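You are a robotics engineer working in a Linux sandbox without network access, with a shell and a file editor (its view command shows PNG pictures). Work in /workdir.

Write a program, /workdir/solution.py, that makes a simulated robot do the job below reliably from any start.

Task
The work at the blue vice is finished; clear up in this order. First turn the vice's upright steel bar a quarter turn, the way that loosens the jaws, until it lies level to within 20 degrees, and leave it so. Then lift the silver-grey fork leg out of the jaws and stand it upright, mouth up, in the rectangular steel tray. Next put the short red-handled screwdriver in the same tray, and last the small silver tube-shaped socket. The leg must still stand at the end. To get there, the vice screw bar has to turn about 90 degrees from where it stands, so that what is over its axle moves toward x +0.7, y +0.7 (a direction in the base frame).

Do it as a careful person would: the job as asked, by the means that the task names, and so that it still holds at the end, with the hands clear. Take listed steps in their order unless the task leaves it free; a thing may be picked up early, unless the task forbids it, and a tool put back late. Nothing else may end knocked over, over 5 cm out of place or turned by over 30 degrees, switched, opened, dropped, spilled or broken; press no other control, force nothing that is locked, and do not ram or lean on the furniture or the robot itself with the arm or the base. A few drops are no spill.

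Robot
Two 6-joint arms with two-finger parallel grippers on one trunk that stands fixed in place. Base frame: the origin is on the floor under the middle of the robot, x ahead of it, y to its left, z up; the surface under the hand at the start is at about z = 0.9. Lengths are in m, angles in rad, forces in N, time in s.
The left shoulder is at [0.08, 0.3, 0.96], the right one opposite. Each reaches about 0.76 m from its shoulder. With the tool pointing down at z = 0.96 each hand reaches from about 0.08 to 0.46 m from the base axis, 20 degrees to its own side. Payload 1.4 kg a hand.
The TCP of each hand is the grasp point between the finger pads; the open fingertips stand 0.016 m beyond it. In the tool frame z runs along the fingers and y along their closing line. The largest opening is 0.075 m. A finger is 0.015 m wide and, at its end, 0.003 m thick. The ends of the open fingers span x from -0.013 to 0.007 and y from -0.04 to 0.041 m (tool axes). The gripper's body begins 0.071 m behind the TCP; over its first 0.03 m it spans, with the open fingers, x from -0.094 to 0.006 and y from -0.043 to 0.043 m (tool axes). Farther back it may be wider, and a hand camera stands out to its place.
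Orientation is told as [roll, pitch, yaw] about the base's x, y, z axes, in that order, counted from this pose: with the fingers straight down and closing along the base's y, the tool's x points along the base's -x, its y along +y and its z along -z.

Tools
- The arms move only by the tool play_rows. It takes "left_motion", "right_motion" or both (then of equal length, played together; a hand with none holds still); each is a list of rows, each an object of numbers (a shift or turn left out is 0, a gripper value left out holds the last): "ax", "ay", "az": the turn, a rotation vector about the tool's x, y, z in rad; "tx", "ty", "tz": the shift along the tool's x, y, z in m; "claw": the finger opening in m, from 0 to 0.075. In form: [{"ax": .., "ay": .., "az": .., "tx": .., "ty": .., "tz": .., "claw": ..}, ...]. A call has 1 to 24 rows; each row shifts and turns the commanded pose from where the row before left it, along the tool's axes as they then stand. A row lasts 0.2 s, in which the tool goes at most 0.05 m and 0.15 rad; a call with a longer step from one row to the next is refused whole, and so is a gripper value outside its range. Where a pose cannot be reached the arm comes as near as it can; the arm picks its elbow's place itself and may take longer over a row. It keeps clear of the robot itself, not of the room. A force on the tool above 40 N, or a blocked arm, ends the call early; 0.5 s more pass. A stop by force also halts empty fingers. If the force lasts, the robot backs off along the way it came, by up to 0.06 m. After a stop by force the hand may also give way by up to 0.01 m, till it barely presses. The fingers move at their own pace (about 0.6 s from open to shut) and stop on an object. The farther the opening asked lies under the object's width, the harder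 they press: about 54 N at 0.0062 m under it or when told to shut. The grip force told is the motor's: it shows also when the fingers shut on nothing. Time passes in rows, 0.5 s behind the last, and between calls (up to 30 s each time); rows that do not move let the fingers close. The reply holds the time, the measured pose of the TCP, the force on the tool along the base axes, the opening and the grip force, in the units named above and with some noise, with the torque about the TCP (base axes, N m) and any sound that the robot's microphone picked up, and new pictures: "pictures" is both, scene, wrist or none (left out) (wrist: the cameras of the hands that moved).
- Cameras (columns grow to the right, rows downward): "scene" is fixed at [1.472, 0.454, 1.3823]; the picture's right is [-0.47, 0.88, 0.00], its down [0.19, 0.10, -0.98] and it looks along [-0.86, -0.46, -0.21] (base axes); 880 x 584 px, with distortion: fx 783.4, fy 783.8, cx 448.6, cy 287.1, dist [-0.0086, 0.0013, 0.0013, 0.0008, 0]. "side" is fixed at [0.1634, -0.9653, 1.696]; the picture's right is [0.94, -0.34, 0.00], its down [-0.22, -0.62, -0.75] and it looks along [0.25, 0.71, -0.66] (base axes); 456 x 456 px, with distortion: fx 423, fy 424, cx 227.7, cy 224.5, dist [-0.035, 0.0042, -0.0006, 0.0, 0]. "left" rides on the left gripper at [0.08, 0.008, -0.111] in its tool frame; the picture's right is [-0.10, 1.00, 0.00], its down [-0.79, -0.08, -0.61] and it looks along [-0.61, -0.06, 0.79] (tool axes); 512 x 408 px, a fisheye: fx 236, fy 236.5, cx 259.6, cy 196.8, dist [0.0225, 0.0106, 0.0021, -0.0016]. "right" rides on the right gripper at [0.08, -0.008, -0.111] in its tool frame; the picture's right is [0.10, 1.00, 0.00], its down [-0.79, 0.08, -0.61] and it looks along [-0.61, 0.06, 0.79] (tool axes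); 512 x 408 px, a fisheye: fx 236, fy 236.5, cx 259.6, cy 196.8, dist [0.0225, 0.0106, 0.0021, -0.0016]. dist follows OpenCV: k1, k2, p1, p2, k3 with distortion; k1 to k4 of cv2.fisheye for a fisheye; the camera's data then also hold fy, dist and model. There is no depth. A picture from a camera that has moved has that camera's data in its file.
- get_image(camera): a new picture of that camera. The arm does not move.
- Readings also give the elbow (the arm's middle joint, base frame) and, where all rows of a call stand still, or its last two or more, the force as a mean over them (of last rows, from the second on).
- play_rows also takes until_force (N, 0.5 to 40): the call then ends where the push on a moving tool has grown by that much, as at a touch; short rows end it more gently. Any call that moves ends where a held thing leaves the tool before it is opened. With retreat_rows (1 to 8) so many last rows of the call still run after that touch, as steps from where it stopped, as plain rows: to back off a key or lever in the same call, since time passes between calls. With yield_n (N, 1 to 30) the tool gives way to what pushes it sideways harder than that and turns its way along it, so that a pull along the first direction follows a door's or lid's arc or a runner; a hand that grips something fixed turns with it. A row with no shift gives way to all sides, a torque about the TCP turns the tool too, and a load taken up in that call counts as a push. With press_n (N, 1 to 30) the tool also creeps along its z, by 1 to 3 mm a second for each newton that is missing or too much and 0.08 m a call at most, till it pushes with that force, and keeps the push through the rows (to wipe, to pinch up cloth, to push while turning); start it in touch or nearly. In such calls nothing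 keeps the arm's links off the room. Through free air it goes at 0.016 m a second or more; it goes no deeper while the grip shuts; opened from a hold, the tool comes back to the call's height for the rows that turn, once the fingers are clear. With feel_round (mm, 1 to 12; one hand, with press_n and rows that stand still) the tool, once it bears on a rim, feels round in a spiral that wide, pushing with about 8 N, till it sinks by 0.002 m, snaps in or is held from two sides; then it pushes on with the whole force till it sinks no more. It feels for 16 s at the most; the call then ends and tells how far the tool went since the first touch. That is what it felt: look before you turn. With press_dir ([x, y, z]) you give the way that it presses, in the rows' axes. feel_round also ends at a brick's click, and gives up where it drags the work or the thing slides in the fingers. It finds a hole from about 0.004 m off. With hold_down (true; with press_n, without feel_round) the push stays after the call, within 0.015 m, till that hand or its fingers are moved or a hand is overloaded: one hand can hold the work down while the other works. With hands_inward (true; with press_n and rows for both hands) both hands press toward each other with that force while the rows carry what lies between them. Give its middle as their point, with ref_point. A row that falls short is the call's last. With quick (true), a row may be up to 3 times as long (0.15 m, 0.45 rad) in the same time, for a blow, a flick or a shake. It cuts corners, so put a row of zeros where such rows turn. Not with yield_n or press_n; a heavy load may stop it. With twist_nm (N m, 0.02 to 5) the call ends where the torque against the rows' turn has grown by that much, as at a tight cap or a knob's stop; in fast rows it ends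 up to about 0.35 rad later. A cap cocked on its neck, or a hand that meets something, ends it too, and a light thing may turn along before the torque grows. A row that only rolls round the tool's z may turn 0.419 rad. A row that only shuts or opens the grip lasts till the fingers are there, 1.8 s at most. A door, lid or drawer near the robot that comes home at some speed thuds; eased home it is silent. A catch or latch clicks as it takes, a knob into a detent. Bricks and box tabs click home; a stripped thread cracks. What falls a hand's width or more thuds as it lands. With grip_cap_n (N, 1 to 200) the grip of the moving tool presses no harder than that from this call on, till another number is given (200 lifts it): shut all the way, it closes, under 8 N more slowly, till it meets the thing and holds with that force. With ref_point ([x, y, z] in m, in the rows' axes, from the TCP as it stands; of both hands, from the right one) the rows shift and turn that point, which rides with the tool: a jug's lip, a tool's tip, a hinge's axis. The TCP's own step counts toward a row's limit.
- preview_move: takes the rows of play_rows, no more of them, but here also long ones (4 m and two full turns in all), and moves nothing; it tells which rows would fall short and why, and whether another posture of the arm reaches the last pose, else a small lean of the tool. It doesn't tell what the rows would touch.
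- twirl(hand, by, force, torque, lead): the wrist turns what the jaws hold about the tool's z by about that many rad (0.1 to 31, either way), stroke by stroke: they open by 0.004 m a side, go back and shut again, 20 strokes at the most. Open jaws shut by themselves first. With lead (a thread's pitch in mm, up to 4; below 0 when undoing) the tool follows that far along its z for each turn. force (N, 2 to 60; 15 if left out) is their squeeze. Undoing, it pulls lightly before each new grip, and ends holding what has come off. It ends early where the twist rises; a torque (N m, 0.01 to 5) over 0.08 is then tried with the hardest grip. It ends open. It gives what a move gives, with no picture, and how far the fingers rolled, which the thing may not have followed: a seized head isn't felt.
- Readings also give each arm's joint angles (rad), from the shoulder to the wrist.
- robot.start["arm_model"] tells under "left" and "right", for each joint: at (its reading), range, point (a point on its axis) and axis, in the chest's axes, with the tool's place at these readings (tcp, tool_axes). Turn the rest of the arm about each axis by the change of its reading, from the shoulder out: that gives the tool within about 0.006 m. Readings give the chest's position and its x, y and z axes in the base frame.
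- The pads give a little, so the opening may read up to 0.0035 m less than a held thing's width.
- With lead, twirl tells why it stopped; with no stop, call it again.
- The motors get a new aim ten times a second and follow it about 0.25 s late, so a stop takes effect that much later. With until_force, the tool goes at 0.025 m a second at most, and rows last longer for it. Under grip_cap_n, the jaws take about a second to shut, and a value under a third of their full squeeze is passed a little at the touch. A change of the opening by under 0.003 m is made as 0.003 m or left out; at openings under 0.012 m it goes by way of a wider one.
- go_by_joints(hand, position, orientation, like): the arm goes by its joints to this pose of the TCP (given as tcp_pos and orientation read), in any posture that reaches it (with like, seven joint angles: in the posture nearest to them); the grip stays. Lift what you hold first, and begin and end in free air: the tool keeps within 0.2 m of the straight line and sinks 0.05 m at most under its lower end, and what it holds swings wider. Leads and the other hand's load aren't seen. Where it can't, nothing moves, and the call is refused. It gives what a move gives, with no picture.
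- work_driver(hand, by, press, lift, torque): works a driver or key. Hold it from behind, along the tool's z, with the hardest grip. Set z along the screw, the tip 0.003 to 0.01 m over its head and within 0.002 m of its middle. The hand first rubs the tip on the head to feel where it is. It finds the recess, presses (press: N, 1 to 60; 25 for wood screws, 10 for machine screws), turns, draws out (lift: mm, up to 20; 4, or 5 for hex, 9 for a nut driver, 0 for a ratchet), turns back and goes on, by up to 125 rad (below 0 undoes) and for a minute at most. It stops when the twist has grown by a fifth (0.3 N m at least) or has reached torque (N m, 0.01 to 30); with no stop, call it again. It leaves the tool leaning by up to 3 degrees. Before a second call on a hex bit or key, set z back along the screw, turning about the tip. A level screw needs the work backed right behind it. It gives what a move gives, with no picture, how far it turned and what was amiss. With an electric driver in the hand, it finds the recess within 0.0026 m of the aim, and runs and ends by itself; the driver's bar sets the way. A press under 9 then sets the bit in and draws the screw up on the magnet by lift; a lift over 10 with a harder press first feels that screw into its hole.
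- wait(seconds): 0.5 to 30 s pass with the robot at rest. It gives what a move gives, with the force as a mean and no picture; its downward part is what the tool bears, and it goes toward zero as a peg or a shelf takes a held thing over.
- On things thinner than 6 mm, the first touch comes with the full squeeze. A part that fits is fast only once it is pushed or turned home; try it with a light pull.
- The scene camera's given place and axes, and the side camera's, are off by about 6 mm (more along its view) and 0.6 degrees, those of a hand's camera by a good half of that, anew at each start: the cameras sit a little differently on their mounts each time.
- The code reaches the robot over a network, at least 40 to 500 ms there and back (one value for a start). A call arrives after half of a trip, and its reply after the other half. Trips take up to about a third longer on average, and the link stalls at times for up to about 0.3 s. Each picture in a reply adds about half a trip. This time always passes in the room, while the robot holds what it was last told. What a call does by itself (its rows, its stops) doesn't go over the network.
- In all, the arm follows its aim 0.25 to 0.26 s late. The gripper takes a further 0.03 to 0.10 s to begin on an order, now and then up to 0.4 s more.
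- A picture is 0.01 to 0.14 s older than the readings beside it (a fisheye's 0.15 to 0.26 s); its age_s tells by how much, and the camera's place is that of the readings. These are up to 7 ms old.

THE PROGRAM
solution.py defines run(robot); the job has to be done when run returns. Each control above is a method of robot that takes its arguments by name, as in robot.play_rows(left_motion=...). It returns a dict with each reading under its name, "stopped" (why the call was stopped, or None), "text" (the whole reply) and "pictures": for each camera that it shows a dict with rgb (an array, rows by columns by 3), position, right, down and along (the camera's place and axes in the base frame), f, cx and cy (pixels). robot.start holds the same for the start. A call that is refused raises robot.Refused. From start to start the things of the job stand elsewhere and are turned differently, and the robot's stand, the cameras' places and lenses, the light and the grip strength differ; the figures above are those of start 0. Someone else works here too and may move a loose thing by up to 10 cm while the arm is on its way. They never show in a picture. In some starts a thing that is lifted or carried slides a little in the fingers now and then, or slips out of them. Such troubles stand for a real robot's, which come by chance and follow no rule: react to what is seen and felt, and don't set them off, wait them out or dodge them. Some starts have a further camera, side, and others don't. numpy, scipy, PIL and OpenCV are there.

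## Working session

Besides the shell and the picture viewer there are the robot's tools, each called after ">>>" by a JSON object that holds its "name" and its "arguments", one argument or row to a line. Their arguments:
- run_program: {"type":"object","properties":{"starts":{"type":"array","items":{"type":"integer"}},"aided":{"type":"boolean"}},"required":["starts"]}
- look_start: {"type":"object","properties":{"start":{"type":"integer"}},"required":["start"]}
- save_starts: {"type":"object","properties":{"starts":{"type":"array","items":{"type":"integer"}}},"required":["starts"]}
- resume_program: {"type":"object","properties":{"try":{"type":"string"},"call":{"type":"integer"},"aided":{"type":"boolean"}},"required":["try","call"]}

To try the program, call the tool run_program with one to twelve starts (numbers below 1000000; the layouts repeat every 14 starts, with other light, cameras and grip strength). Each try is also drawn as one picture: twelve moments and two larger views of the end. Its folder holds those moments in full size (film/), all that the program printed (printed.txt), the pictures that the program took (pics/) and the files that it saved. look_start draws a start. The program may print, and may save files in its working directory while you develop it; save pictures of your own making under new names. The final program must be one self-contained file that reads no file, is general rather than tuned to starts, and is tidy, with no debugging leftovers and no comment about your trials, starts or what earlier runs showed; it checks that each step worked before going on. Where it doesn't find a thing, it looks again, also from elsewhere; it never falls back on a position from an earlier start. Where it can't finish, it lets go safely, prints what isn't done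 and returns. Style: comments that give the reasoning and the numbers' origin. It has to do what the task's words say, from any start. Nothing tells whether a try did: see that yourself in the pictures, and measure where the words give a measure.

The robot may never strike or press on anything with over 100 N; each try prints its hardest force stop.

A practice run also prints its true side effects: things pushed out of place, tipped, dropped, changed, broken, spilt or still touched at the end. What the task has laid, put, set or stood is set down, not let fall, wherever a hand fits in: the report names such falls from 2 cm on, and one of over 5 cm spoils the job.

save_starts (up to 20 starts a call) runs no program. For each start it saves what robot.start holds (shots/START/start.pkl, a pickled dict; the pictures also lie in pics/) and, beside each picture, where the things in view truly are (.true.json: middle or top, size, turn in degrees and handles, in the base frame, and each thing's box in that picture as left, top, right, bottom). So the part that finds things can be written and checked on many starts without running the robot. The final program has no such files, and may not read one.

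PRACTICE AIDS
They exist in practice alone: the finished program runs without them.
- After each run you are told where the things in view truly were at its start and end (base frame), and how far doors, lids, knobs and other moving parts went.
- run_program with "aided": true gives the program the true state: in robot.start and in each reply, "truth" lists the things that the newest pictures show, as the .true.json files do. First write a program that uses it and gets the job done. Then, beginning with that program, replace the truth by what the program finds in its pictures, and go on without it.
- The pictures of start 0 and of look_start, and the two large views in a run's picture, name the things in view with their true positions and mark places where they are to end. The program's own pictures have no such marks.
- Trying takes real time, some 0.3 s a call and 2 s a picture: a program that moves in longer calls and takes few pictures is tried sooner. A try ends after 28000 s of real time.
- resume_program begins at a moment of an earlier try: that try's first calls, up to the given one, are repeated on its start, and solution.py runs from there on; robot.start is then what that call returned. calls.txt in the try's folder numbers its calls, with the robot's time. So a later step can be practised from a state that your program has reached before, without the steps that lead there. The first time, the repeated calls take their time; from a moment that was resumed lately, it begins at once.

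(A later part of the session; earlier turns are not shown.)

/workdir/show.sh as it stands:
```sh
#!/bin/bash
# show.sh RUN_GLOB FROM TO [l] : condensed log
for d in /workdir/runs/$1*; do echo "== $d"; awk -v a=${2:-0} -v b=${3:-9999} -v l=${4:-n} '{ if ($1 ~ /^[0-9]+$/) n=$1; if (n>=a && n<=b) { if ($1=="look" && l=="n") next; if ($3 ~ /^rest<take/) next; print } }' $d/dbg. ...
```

>>> {"name": "run_program", "arguments": {
  "starts": [28,29,30,31,33,34,35,36,39,40],
  "aided": true
}}

```text
start 28: the program ran to its end; ended at 305 s after 125 calls; force stops 0; side effects: red screwdriver was let fall 4 cm into its place; picture: runs/018_start28/film.png
truly, at the start (base frame, m): vice screw bar middle [0.502, -0.049, 0.946], turned to 2250.0 degrees (shut 0.0, open 200.0); fork leg middle [0.566, -0.114, 1.124], turned -45.0 degrees; small steel tray top [0.518, -0.366, 0.904], turned 83.0 degrees; red screwdriver middle [0.394, -0.617, 0.912], turned -89.0 degrees; small steel tray middle [0.518, -0.366, 0.916], turned 83.0 degrees; 16 mm socket middle [0.31, -0.533, 0.916], turned -96.0 degrees; spare battery middle [0.495, -0.707, 0.97], turned -135.0 degrees; spare battery release key middle [0.457, -0.745, 0.959], turned to -0.0 degrees (shut 0.0, open 12.0); battery charger middle [0.495, -0.707, 0.926], turned -135.0 degrees; left workbench drawer middle [0.512, -0.471, 0.778], slid to 0.0 (shut 0.0, open 0.415); new oil seal middle [0.566, 0.396, 0.755], turned -45.0 degrees; new oil seal middle [0.601, 0.361, 0.755], turned -45.0 degrees; dust seal middle [0.608, 0.438, 0.756], turned -45.0 degrees
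truly, at the end (base frame, m): vice screw bar middle [0.501, -0.048, 0.946], turned to 2331.3 degrees (shut 0.0, open 200.0); fork leg middle [0.585, -0.413, 1.066], turned -80.0 degrees; small steel tray top [0.518, -0.366, 0.904], turned 83.0 degrees; red screwdriver middle [0.452, -0.425, 0.915], turned -14.0 degrees; small steel tray middle [0.518, -0.366, 0.916], turned 83.0 degrees; 16 mm socket middle [0.477, -0.352, 0.92], turned -61.0 degrees; vice jaw middle [0.553, -0.101, 0.97], slid to 0.0389 (shut 0.0, open 0.08); left workbench drawer middle [0.512, -0.471, 0.778], slid to 0.0 (shut 0.0, open 0.415)
truly, parts that move: vice screw bar turns from 0 (shut) to 200 (open) degrees: 2250 at the start, 2250 to 2331.3 on the way, 2331.3 at the end; spare battery release key turns from 0 (shut) to 12 (open) degrees: -0 at the start, -0 to -0 on the way, -0 at the end; left workbench drawer slides from 0 (shut) to 415 (open) mm: 0 at the start, 0 to 0 on the way, 0 at the end; vice jaw slides from 0 (shut) to 80 (open) mm: 37.5 at the start, 37.5 to 38.9 on the way, 38.9 at the end
Done.

start 29: the program ran to its end; ended at 221 s after 104 calls; force stops 0; side effects: none; picture: runs/018_start29/film.png
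truly, at the start (base frame, m): vice screw bar middle [0.389, 0.27, 0.946], turned to 2250.0 degrees (shut 0.0, open 200.0); fork leg middle [0.481, 0.27, 1.124], turned 0.0 degrees; small steel tray top [0.64, 0.041, 0.904], turned 75.0 degrees; red screwdriver middle [0.674, -0.192, 0.912], turned -13.0 degrees; small steel tray middle [0.64, 0.041, 0.916], turned 75.0 degrees; 16 mm socket middle [0.62, -0.381, 0.916], turned 118.0 degrees; vice jaw middle [0.464, 0.27, 0.97], slid to 0.0375 (shut 0.0, open 0.08); oil bottle cap middle [0.46, 0.68, 0.935], turned -20.0 degrees; fork oil bottle middle [0.46, 0.68, 0.845], turned -20.0 degrees; new oil seal middle [0.17, 0.63, 0.755], turned 0.0 degrees; open grease tub middle [0.58, 0.68, 0.768], turned 0.0 degrees; new oil seal middle [0.12, 0.63, 0.755], turned 0.0 degrees; dust seal middle [0.175, 0.69, 0.756], turned 0.0 degrees; dust seal middle [0.12, 0.69, 0.756], turned 0.0 degrees; fork cap bolt middle [0.17, 0.745, 0.761], turned 0.0 degrees; left workbench drawer middle [0.695, -0.021, 0.778], slid to 0.0 (shut 0.0, open 0.415)
truly, at the end (base frame, m): vice screw bar middle [0.388, 0.27, 0.946], turned to 2333.5 degrees (shut 0.0, open 200.0); fork leg middle [0.701, 0.065, 1.066], turned -16.0 degrees; small steel tray top [0.64, 0.041, 0.904], turned 75.0 degrees; red screwdriver middle [0.592, 0.055, 0.915], turned 46.0 degrees; small steel tray middle [0.64, 0.041, 0.916], turned 75.0 degrees; 16 mm socket middle [0.625, 0.004, 0.92], turned 156.0 degrees; vice jaw middle [0.463, 0.27, 0.97], slid to 0.0389 (shut 0.0, open 0.08)
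truly, parts that move: vice screw bar turns from 0 (shut) to 200 (open) degrees: 2250 at the start, 2250 to 2333.5 on the way, 2333.5 at the end; vice jaw slides from 0 (shut) to 80 (open) mm: 37.5 at the start, 37.5 to 38.9 on the way, 38.9 at the end; left workbench drawer slides from 0 (shut) to 415 (open) mm: 0 at the start, 0 to 0 on the way, 0 at the end; spare battery release key turns from 0 (shut) to 12 (open) degrees: -0 at the start, -0 to -0 on the way, -0 at the end; right workbench drawer slides from 0 (shut) to 415 (open) mm: 0 at the start, 0 to 0 on the way, 0 at the end
Done.

start 30: the program ran to its end; ended at 327 s after 143 calls; force stops 0; side effects: none; picture: runs/018_start30/film.png
truly, at the start (base frame, m): vice screw bar middle [0.431, -0.049, 0.946], turned to 2250.0 degrees (shut 0.0, open 200.0); fork leg middle [0.496, -0.114, 1.124], turned -45.0 degrees; small steel tray top [0.486, -0.392, 0.904], turned 28.0 degrees; red screwdriver middle [0.319, -0.563, 0.912], turned -19.0 degrees; small steel tray middle [0.486, -0.392, 0.916], turned 28.0 degrees; 16 mm socket middle [0.163, -0.694, 0.916], turned 70.0 degrees; spare battery middle [0.424, -0.707, 0.97], turned -135.0 degrees; battery charger middle [0.424, -0.707, 0.926], turned -135.0 degrees; spare battery release key middle [0.386, -0.745, 0.959], turned to -0.0 degrees (shut 0.0, open 12.0); left workbench drawer middle [0.442, -0.471, 0.778], slid to 0.0 (shut 0.0, open 0.415); new oil seal middle [0.495, 0.396, 0.755], turned -45.0 degrees; new oil seal middle [0.53, 0.361, 0.755], turned -45.0 degrees; dust seal middle [0.537, 0.438, 0.756], turned -45.0 degrees; dust seal middle [0.576, 0.4, 0.756], turned -45.0 degrees; fork cap bolt middle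 [0.576, 0.477, 0.761], turned -45.0 degrees; fork cap bolt middle [0.612, 0.442, 0.761], turned -45.0 degrees
truly, at the end (base frame, m): vice screw bar middle [0.43, -0.048, 0.946], turned to 2334.7 degrees (shut 0.0, open 200.0); fork leg middle [0.551, -0.433, 1.066], turned -87.0 degrees; small steel tray top [0.486, -0.392, 0.904], turned 28.0 degrees; red screwdriver middle [0.463, -0.36, 0.915], turned -62.0 degrees; small steel tray middle [0.486, -0.392, 0.916], turned 28.0 degrees; 16 mm socket middle [0.497, -0.322, 0.92], turned 165.0 degrees; vice jaw middle [0.483, -0.101, 0.97], slid to 0.0389 (shut 0.0, open 0.08); left workbench drawer middle [0.442, -0.471, 0.778], slid to 0.0 (shut 0.0, open 0.415); spare battery middle [0.424, -0.707, 0.97], turned -135.0 degrees; battery charger middle [0.424, -0.707, 0.926], turned -135.0 degrees
truly, parts that move: vice screw bar turns from 0 (shut) to 200 (open) degrees: 2250 at the start, 2250 to 2334.7 on the way, 2334.7 at the end; spare battery release key turns from 0 (shut) to 12 (open) degrees: -0 at the start, -0 to -0 on the way, -0 at the end; left workbench drawer slides from 0 (shut) to 415 (open) mm: 0 at the start, 0 to 0 on the way, 0 at the end; vice jaw slides from 0 (shut) to 80 (open) mm: 37.5 at the start, 37.5 to 38.9 on the way, 38.9 at the end; right workbench drawer slides from 0 (shut) to 415 (open) mm: 0 at the start, 0 to 0 on the way, 0 at the end; bottom tool chest drawer slides from 0 (shut) to 215 (open) mm: 0 at the start, 0 to 0 on the way, 0 at the end
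Done.

start 31: the program ran to its end; ended at 275 s after 121 calls; force stops 0; side effects: none; picture: runs/018_start31/film.png
truly, at the start (base frame, m): vice screw bar middle [0.439, 0.22, 0.946], turned to 2250.0 degrees (shut 0.0, open 200.0); fork leg middle [0.531, 0.22, 1.124], turned 0.0 degrees; small steel tray top [0.683, -0.034, 0.904], turned 172.0 degrees; red screwdriver middle [0.694, -0.403, 0.912], turned -67.0 degrees; small steel tray middle [0.683, -0.034, 0.916], turned 172.0 degrees; 16 mm socket middle [0.668, -0.238, 0.916], turned 26.0 degrees; vice jaw middle [0.514, 0.22, 0.97], slid to 0.0375 (shut 0.0, open 0.08); new oil seal middle [0.22, 0.58, 0.755], turned 0.0 degrees; new oil seal middle [0.17, 0.58, 0.755], turned 0.0 degrees; dust seal middle [0.225, 0.64, 0.756], turned 0.0 degrees; dust seal middle [0.17, 0.64, 0.756], turned 0.0 degrees; oil bottle cap middle [0.51, 0.63, 0.935], turned -20.0 degrees; fork oil bottle middle [0.51, 0.63, 0.845], turned -20.0 degrees; fork cap bolt middle [0.22, 0.695, 0.761], turned 0.0 degrees; left workbench drawer middle [0.745, -0.071, 0.778], slid to 0.0 (shut 0.0, open 0.415); fork cap bolt middle [0.17, 0.695, 0.761], turned 0.0 degrees
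truly, at the end (base frame, m): vice screw bar middle [0.438, 0.22, 0.946], turned to 2336.5 degrees (shut 0.0, open 200.0); fork leg middle [0.655, 0.049, 1.066], turned -14.0 degrees; small steel tray top [0.682, -0.035, 0.904], turned 172.0 degrees; red screwdriver middle [0.678, -0.077, 0.915], turned 17.0 degrees; small steel tray middle [0.682, -0.035, 0.916], turned 172.0 degrees; 16 mm socket middle [0.703, -0.113, 0.92], turned 50.0 degrees; vice jaw middle [0.513, 0.22, 0.97], slid to 0.0389 (shut 0.0, open 0.08)
truly, parts that move: vice screw bar turns from 0 (shut) to 200 (open) degrees: 2250 at the start, 2250 to 2336.5 on the way, 2336.5 at the end; vice jaw slides from 0 (shut) to 80 (open) mm: 37.5 at the start, 37.5 to 38.9 on the way, 38.9 at the end; left workbench drawer slides from 0 (shut) to 415 (open) mm: 0 at the start, 0 to 0 on the way, 0 at the end; spare battery release key turns from 0 (shut) to 12 (open) degrees: -0 at the start, -0 to -0 on the way, -0 at the end; right workbench drawer slides from 0 (shut) to 415 (open) mm: 0 at the start, 0 to 0 on the way, 0 at the end
Done.

start 33: the program ran to its end; ended at 248 s after 107 calls; force stops 0; side effects: none; picture: runs/018_start33/film.png
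truly, at the start (base frame, m): vice screw bar middle [0.389, 0.27, 0.946], turned to 2250.0 degrees (shut 0.0, open 200.0); fork leg middle [0.481, 0.27, 1.124], turned 0.0 degrees; small steel tray top [0.611, 0.041, 0.904], turned -80.0 degrees; red screwdriver middle [0.605, -0.307, 0.912], turned 165.0 degrees; small steel tray middle [0.611, 0.041, 0.916], turned -80.0 degrees; 16 mm socket middle [0.518, -0.316, 0.916], turned 172.0 degrees; vice jaw middle [0.464, 0.27, 0.97], slid to 0.0375 (shut 0.0, open 0.08); oil bottle cap middle [0.46, 0.68, 0.935], turned -20.0 degrees; fork oil bottle middle [0.46, 0.68, 0.845], turned -20.0 degrees; new oil seal middle [0.17, 0.63, 0.755], turned 0.0 degrees; open grease tub middle [0.58, 0.68, 0.768], turned 0.0 degrees; new oil seal middle [0.12, 0.63, 0.755], turned 0.0 degrees; dust seal middle [0.175, 0.69, 0.756], turned 0.0 degrees; dust seal middle [0.12, 0.69, 0.756], turned 0.0 degrees; fork cap bolt middle [0.17, 0.745, 0.761], turned 0.0 degrees; left workbench drawer middle [0.695, -0.021, 0.778], slid to 0.0 (shut 0.0, open 0.415)
truly, at the end (base frame, m): vice screw bar middle [0.388, 0.27, 0.946], turned to 2333.9 degrees (shut 0.0, open 200.0); fork leg middle [0.681, 0.092, 1.066], turned -14.0 degrees; small steel tray top [0.611, 0.041, 0.904], turned -80.0 degrees; red screwdriver middle [0.556, 0.016, 0.915], turned -155.0 degrees; small steel tray middle [0.611, 0.041, 0.916], turned -80.0 degrees; 16 mm socket middle [0.528, 0.06, 0.92], turned -155.0 degrees; vice jaw middle [0.463, 0.27, 0.97], slid to 0.0389 (shut 0.0, open 0.08)
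truly, parts that move: vice screw bar turns from 0 (shut) to 200 (open) degrees: 2250 at the start, 2250 to 2333.9 on the way, 2333.9 at the end; vice jaw slides from 0 (shut) to 80 (open) mm: 37.5 at the start, 37.5 to 38.9 on the way, 38.9 at the end; left workbench drawer slides from 0 (shut) to 415 (open) mm: 0 at the start, 0 to 0 on the way, 0 at the end; spare battery release key turns from 0 (shut) to 12 (open) degrees: -0 at the start, -0 to -0 on the way, -0 at the end; right workbench drawer slides from 0 (shut) to 415 (open) mm: 0 at the start, 0 to 0 on the way, 0 at the end
Done.

start 34: the program ran to its end; ended at 162 s after 70 calls; force stops 0; side effects: none; picture: runs/018_start34/film.png
truly, at the start (base frame, m): vice screw bar middle [0.389, 0.27, 0.946], turned to 2250.0 degrees (shut 0.0, open 200.0); fork leg middle [0.481, 0.27, 1.124], turned 0.0 degrees; small steel tray top [0.625, 0.085, 0.904], turned -81.0 degrees; red screwdriver middle [0.623, -0.208, 0.912], turned 136.0 degrees; small steel tray middle [0.625, 0.085, 0.916], turned -81.0 degrees; 16 mm socket middle [0.54, -0.272, 0.916], turned 105.0 degrees; vice jaw middle [0.464, 0.27, 0.97], slid to 0.0375 (shut 0.0, open 0.08); oil bottle cap middle [0.46, 0.68, 0.935], turned -20.0 degrees; fork oil bottle middle [0.46, 0.68, 0.845], turned -20.0 degrees; new oil seal middle [0.17, 0.63, 0.755], turned 0.0 degrees; open grease tub middle [0.58, 0.68, 0.768], turned 0.0 degrees; new oil seal middle [0.12, 0.63, 0.755], turned 0.0 degrees; dust seal middle [0.175, 0.69, 0.756], turned 0.0 degrees; dust seal middle [0.12, 0.69, 0.756], turned 0.0 degrees; fork cap bolt middle [0.17, 0.745, 0.761], turned 0.0 degrees; left workbench drawer middle [0.695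, -0.021, 0.778], slid to 0.0 (shut 0.0, open 0.415)
truly, at the end (base frame, m): vice screw bar middle [0.388, 0.27, 0.946], turned to 2333.1 degrees (shut 0.0, open 200.0); fork leg middle [0.692, 0.13, 1.066], turned -11.0 degrees; small steel tray top [0.625, 0.085, 0.904], turned -81.0 degrees; red screwdriver middle [0.681, -0.155, 0.911], turned 107.0 degrees; small steel tray middle [0.625, 0.085, 0.916], turned -81.0 degrees; 16 mm socket middle [0.54, -0.272, 0.916], turned 105.0 degrees; vice jaw middle [0.463, 0.27, 0.97], slid to 0.0389 (shut 0.0, open 0.08)
truly, parts that move: vice screw bar turns from 0 (shut) to 200 (open) degrees: 2250 at the start, 2250 to 2333.1 on the way, 2333.1 at the end; vice jaw slides from 0 (shut) to 80 (open) mm: 37.5 at the start, 37.5 to 38.9 on the way, 38.9 at the end; left workbench drawer slides from 0 (shut) to 415 (open) mm: 0 at the start, 0 to 0 on the way, 0 at the end; spare battery release key turns from 0 (shut) to 12 (open) degrees: -0 at the start, -0 to -0 on the way, -0 at the end
Stopped, as no arm reaches both the screwdriver and the tray. Not done: put the screwdriver in the tray, put the socket in the tray, pass the last check.

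start 35: the program ran to its end; ended at 229 s after 108 calls; force stops 0; side effects: none; picture: runs/018_start35/film.png
truly, at the start (base frame, m): vice screw bar middle [0.389, 0.27, 0.946], turned to 2250.0 degrees (shut 0.0, open 200.0); fork leg middle [0.481, 0.27, 1.124], turned 0.0 degrees; small steel tray top [0.624, 0.043, 0.904], turned 73.0 degrees; red screwdriver middle [0.642, -0.218, 0.912], turned 140.0 degrees; small steel tray middle [0.624, 0.043, 0.916], turned 73.0 degrees; 16 mm socket middle [0.525, -0.402, 0.916], turned 172.0 degrees; vice jaw middle [0.464, 0.27, 0.97], slid to 0.0375 (shut 0.0, open 0.08); oil bottle cap middle [0.46, 0.68, 0.935], turned -20.0 degrees; fork oil bottle middle [0.46, 0.68, 0.845], turned -20.0 degrees; new oil seal middle [0.17, 0.63, 0.755], turned 0.0 degrees; open grease tub middle [0.58, 0.68, 0.768], turned 0.0 degrees; new oil seal middle [0.12, 0.63, 0.755], turned 0.0 degrees; dust seal middle [0.175, 0.69, 0.756], turned 0.0 degrees; dust seal middle [0.12, 0.69, 0.756], turned 0.0 degrees; fork cap bolt middle [0.17, 0.745, 0.761], turned 0.0 degrees; left workbench drawer middle [0.695, -0.021, 0.778], slid to 0.0 (shut 0.0, open 0.415)
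truly, at the end (base frame, m): vice screw bar middle [0.388, 0.27, 0.946], turned to 2333.4 degrees (shut 0.0, open 200.0); fork leg middle [0.711, 0.057, 1.066], turned -17.0 degrees; small steel tray top [0.624, 0.043, 0.904], turned 73.0 degrees; red screwdriver middle [0.557, 0.042, 0.915], turned -156.0 degrees; small steel tray middle [0.624, 0.043, 0.916], turned 73.0 degrees; 16 mm socket middle [0.625, 0.003, 0.92], turned -137.0 degrees; vice jaw middle [0.463, 0.27, 0.97], slid to 0.0389 (shut 0.0, open 0.08)
truly, parts that move: vice screw bar turns from 0 (shut) to 200 (open) degrees: 2250 at the start, 2250 to 2333.4 on the way, 2333.4 at the end; vice jaw slides from 0 (shut) to 80 (open) mm: 37.5 at the start, 37.5 to 38.9 on the way, 38.9 at the end; left workbench drawer slides from 0 (shut) to 415 (open) mm: 0 at the start, 0 to 0 on the way, 0 at the end; spare battery release key turns from 0 (shut) to 12 (open) degrees: -0 at the start, -0 to -0 on the way, -0 at the end; right workbench drawer slides from 0 (shut) to 415 (open) mm: 0 at the start, 0 to 0 on the way, 0 at the end
Done.

start 36: the program ran to its end; ended at 220 s after 109 calls; force stops 0; side effects: none; picture: runs/018_start36/film.png
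truly, at the start (base frame, m): vice screw bar middle [0.439, 0.22, 0.946], turned to 2250.0 degrees (shut 0.0, open 200.0); fork leg middle [0.531, 0.22, 1.124], turned 0.0 degrees; small steel tray top [0.683, 0.017, 0.904], turned -86.0 degrees; red screwdriver middle [0.716, -0.257, 0.912], turned 5.0 degrees; small steel tray middle [0.683, 0.017, 0.916], turned -86.0 degrees; 16 mm socket middle [0.677, -0.415, 0.916], turned -61.0 degrees; vice jaw middle [0.514, 0.22, 0.97], slid to 0.0375 (shut 0.0, open 0.08); new oil seal middle [0.22, 0.58, 0.755], turned 0.0 degrees; new oil seal middle [0.17, 0.58, 0.755], turned 0.0 degrees; dust seal middle [0.225, 0.64, 0.756], turned 0.0 degrees; dust seal middle [0.17, 0.64, 0.756], turned 0.0 degrees; oil bottle cap middle [0.51, 0.63, 0.935], turned -20.0 degrees; fork oil bottle middle [0.51, 0.63, 0.845], turned -20.0 degrees; fork cap bolt middle [0.22, 0.695, 0.761], turned 0.0 degrees; left workbench drawer middle [0.745, -0.071, 0.778], slid to 0.0 (shut 0.0, open 0.415); fork cap bolt middle [0.17, 0.695, 0.761], turned 0.0 degrees
truly, at the end (base frame, m): vice screw bar middle [0.438, 0.22, 0.946], turned to 2335.0 degrees (shut 0.0, open 200.0); fork leg middle [0.69, 0.055, 1.066], turned -12.0 degrees; small steel tray top [0.683, 0.017, 0.904], turned -86.0 degrees; red screwdriver middle [0.632, -0.009, 0.915], turned 5.0 degrees; small steel tray middle [0.683, 0.017, 0.916], turned -86.0 degrees; 16 mm socket middle [0.596, 0.047, 0.92], turned -39.0 degrees; vice jaw middle [0.513, 0.22, 0.97], slid to 0.0389 (shut 0.0, open 0.08)
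truly, parts that move: vice screw bar turns from 0 (shut) to 200 (open) degrees: 2250 at the start, 2250 to 2335 on the way, 2335 at the end; vice jaw slides from 0 (shut) to 80 (open) mm: 37.5 at the start, 37.5 to 38.9 on the way, 38.9 at the end; left workbench drawer slides from 0 (shut) to 415 (open) mm: 0 at the start, 0 to 0 on the way, 0 at the end; spare battery release key turns from 0 (shut) to 12 (open) degrees: -0 at the start, -0 to -0 on the way, -0 at the end; right workbench drawer slides from 0 (shut) to 415 (open) mm: 0 at the start, 0 to 0 on the way, 0 at the end
Done.

start 39: the program ran to its end; ended at 237 s after 119 calls; force stops 0; side effects: none; picture: runs/018_start39/film.png
truly, at the start (base frame, m): vice screw bar middle [0.339, 0.27, 0.946], turned to 2250.0 degrees (shut 0.0, open 200.0); fork leg middle [0.431, 0.27, 1.124], turned 0.0 degrees; small steel tray top [0.61, 0.065, 0.904], turned 18.0 degrees; red screwdriver middle [0.581, -0.223, 0.912], turned -46.0 degrees; small steel tray middle [0.61, 0.065, 0.916], turned 18.0 degrees; 16 mm socket middle [0.574, -0.413, 0.916], turned 169.0 degrees; vice jaw middle [0.414, 0.27, 0.97], slid to 0.0375 (shut 0.0, open 0.08); oil bottle cap middle [0.41, 0.68, 0.935], turned -20.0 degrees; fork oil bottle middle [0.41, 0.68, 0.845], turned -20.0 degrees; open grease tub middle [0.53, 0.68, 0.768], turned 0.0 degrees; new oil seal middle [0.12, 0.63, 0.755], turned 0.0 degrees; left workbench drawer middle [0.645, -0.021, 0.778], slid to 0.0 (shut 0.0, open 0.415); degreaser bottle trigger middle [0.643, 0.68, 0.975], turned to -0.0 degrees (shut 0.0, open 20.0); dust seal middle [0.125, 0.69, 0.756], turned 0.0 degrees; new oil seal middle [0.07, 0.63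, 0.755], turned 0.0 degrees; wire brush middle [0.645, -0.591, 0.92], turned 0.0 degrees
truly, at the end (base frame, m): vice screw bar middle [0.338, 0.27, 0.946], turned to 2339.3 degrees (shut 0.0, open 200.0); fork leg middle [0.622, 0.147, 1.066], turned -11.0 degrees; small steel tray top [0.61, 0.065, 0.904], turned 18.0 degrees; red screwdriver middle [0.622, 0.028, 0.915], turned 27.0 degrees; small steel tray middle [0.61, 0.065, 0.916], turned 18.0 degrees; 16 mm socket middle [0.565, 0.078, 0.92], turned -155.0 degrees; vice jaw middle [0.413, 0.27, 0.97], slid to 0.039 (shut 0.0, open 0.08)
truly, parts that move: vice screw bar turns from 0 (shut) to 200 (open) degrees: 2250 at the start, 2250 to 2339.3 on the way, 2339.3 at the end; vice jaw slides from 0 (shut) to 80 (open) mm: 37.5 at the start, 37.5 to 39 on the way, 39 at the end; left workbench drawer slides from 0 (shut) to 415 (open) mm: 0 at the start, 0 to 0 on the way, 0 at the end; degreaser bottle trigger turns from 0 (shut) to 20 (open) degrees: -0 at the start, -0 to -0 on the way, -0 at the end; spare battery release key turns from 0 (shut) to 12 (open) degrees: -0 at the start, -0 to -0 on the way, -0 at the end; right workbench drawer slides from 0 (shut) to 415 (open) mm: 0 at the start, 0 to 0 on the way, 0 at the end
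Done.

start 40: the program ran to its end; ended at 225 s after 111 calls; force stops 0; side effects: none; picture: runs/018_start40/film.png
truly, at the start (base frame, m): vice screw bar middle [0.439, 0.27, 0.946], turned to 2250.0 degrees (shut 0.0, open 200.0); fork leg middle [0.531, 0.27, 1.124], turned 0.0 degrees; small steel tray top [0.701, -0.038, 0.904], turned 6.0 degrees; red screwdriver middle [0.667, -0.275, 0.912], turned 107.0 degrees; small steel tray middle [0.701, -0.038, 0.916], turned 6.0 degrees; 16 mm socket middle [0.649, -0.403, 0.916], turned 110.0 degrees; vice jaw middle [0.514, 0.27, 0.97], slid to 0.0375 (shut 0.0, open 0.08); new oil seal middle [0.22, 0.63, 0.755], turned 0.0 degrees; oil bottle cap middle [0.51, 0.68, 0.935], turned -20.0 degrees; fork oil bottle middle [0.51, 0.68, 0.845], turned -20.0 degrees
truly, at the end (base frame, m): vice screw bar middle [0.438, 0.27, 0.946], turned to 2337.6 degrees (shut 0.0, open 200.0); fork leg middle [0.655, 0.039, 1.066], turned -20.0 degrees; small steel tray top [0.7, -0.039, 0.904], turned 5.0 degrees; red screwdriver middle [0.674, -0.125, 0.915], turned -143.0 degrees; small steel tray middle [0.7, -0.039, 0.916], turned 5.0 degrees; 16 mm socket middle [0.654, -0.083, 0.92], turned 112.0 degrees; vice jaw middle [0.513, 0.27, 0.97], slid to 0.039 (shut 0.0, open 0.08)
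truly, parts that move: vice screw bar turns from 0 (shut) to 200 (open) degrees: 2250 at the start, 2250 to 2337.6 on the way, 2337.6 at the end; vice jaw slides from 0 (shut) to 80 (open) mm: 37.5 at the start, 37.5 to 39 on the way, 39 at the end; left workbench drawer slides from 0 (shut) to 415 (open) mm: 0 at the start, 0 to 0 on the way, 0 at the end; spare battery release key turns from 0 (shut) to 12 (open) degrees: -0 at the start, -0 to -0 on the way, -0 at the end; right workbench drawer slides from 0 (shut) to 415 (open) mm: 0 at the start, 0 to 0 on the way, 0 at the end
Done.
```

```bash
cd /workdir && python summ.py 018; ./show.sh 018_start28 78 90 | grep -v EST | cut -c1-150; ./show.sh 018_start34 50 70 | cut -c1-200 | grep -v "settle\|travel"
```

```text
018_start28 125 Done. | 42 leglean 2; 59 scre moved 69 in settle<take to [ 359 -558]; 83 carry<put STOP the held thing left th; 88 scre moved 162 in travel<watch to [ 452 -425]; 105 sock slid z-16 tilt2; 117 sock moved 47 in travel<watch to [ 477 -352]
018_start29 104 Done. | 69 scre moved 24 in travel<watch to [592  55]; 96 sock moved 22 in travel<watch to [625   4]
018_start30 143 Done. | 46 leglean 3; 70 lift<fetch STOP the held thing left th; 75 scre moved 15 in travel<watch to [ 306 -555]; 103 scre moved 18 in travel<watch to [ 463 -360]; 135 sock moved 27 in travel<watch to [ 497 -322]
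018_start31 121 Done. | 50 scre moved 76 in settle<take to [ 620 -422]; 84 scre moved 20 in travel<watch to [679 -77]; 113 sock moved 26 in travel<watch to [ 703 -113]
018_start33 107 Done. | 70 scre moved 16 in travel<watch to [556  16]; 99 sock moved 18 in travel<watch to [528  60]
018_start34 70 ot done: put the screwdriver in the tray, put the socket in the tray, pass the last check. | 50 scre moved 79 in settle<take to [ 681 -155]
018_start35 108 Done. | 70 scre moved 23 in travel<watch to [557  42]; 100 sock moved 24 in travel<watch to [625   3]
018_start36 109 Done. | 70 scre moved 16 in travel<watch to [632  -9]; 101 sock moved 19 in travel<watch to [596  47]
018_start39 119 Done. | 69 scre moved 25 in travel<watch to [622  28]; 78 sock moved 53 in take<fetch to [ 573 -360]; 111 sock moved 22 in travel<watch to [565  78]
018_start40 111 Done. | 73 scre moved 29 in travel<watch to [ 675 -125]; 103 sock moved 21 in travel<watch to [654 -83]
== /workdir/runs/018_start28
 78 r take<fetch n5 true (354,-526,943) lag (-1,-2,-6) [ 0.1  0.4 -0.1] w74.5 el1.87  
 79 r settle<take n3 true (353,-527,939) lag (-2,-1,-6) [ 0.1  0.7 -0.2] w74.5 el1.89  
 80 r take<fetch n9 true (360,-533,922) lag (-1,-1,-5) [ 0.1  0.3 -0. ] w74.5 el1.90  
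 81 r grip<take n1 true (359,-534,919) lag (-1,-0,-3) [0.  0.5 0.1] w21.4 el1.91  
 82 r lift<fetch n8 true (342,-517,969) lag (2,-1,7) [-0.9 -1.1 -0.2] w21.4 el1.81  
 83 r carry<put n24 true (404,-416,975) lag (33,53,-2) [-0.1  0.3 19. ] w0.0 el1.78 STOP stopped in row 17 (right hand): the held thing left the tool;
 84 r grip<let_go n1 true (403,-416,976) lag (0,1,0) [ 0.1 -0.   0.1] w42.3 el1.78  
 85 r let_go<fetch n10 true (391,-413,997) lag (-0,-1,6) [-0.2 -0.8  0.1] w42.3 el1.74  
 86 r let_go<fetch n9 true (360,-407,1066) lag (-2,0,4) [-0.  -0.6  0.4] w42.3 el1.52  
 87 r grip<let_go n1 true (360,-407,1066) lag (-2,0,4) [ 0.1 -0.4  0.1] w75.0 el1.52  
 88 r travel<watch n6 true (242,-361,1102) lag (-2,0,-2) [ 0.1  0.3 -0.3] w75.0 el1.80  
      TRUTH screwdriver (452, -425, 915, -14.0, 22)
== /workdir/runs/018_start34
      TRUTH screwdriver (681, -155, 911, 107.0, 22)
      EST vice (478,268,901) y-0 t0.1; leg (693,128,1067) y-13 t0.0; tray (624,82,915) y99 t0.2; scre (624,-212,912) y137 t0.0; sock (540,-277,916) up; bar 82
      discover screwdriver ['scene', 'left', 'right'] False vice (478,268,901) y-0 t0.1; leg (693,128,1067) y-13 t0.0; tray (624,82,915) y99 t0.2; scre (624,-212,912) y137 t0.0; sock (540,-277,916) up
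 54 r take<fetch n7 true (572,-196,991) lag (-3,-1,5) [ 0.1 -0.2 -0.3] w75.0 el1.23  
      EST vice (478,268,901) y-0 t0.1; leg (693,128,1067) y-13 t0.0; tray (624,82,915) y99 t0.2; scre (624,-213,912) y137 t0.0; sock (540,-277,916) up; bar 82
      discover screwdriver ['scene', 'left', 'right'] False vice (478,268,901) y-0 t0.1; leg (693,128,1067) y-13 t0.0; tray (624,82,915) y99 t0.2; scre (624,-213,912) y137 t0.0; sock (540,-277,916) up
      EST vice (478,268,901) y-0 t0.1; leg (692,128,1067) y-13 t0.1; tray (625,81,915) y99 t0.2; scre (624,-213,912) y137 t0.0; sock (540,-277,916) up; bar 82
      discover screwdriver ['scene', 'left', 'right'] True vice (478,268,901) y-0 t0.1; leg (692,128,1067) y-13 t0.1; tray (624,81,915) y99 t0.2; scre (678,-160,912) y111 t0.0; sock (540,-277,916) up;
      EST vice (478,268,901) y-0 t0.1; leg (692,128,1067) y-13 t0.1; tray (625,82,914) y99 t0.3; sock (540,-277,916) up; bar 82
      discover screwdriver ['scene', 'left', 'right'] True vice (478,268,901) y-0 t0.1; leg (692,128,1067) y-13 t0.1; tray (624,82,914) y99 t0.3; scre (681,-158,912) y103 t0.0; sock (539,-277,916) up;
END cpu 30 vice (478,268,901) y-0 t0.1; leg (692,128,1067) y-13 t0.1; tray (624,82,914) y99 t0.3; scre (681,-158,912) y103 t0.0; sock (539,-277,916) up; bar 82
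```

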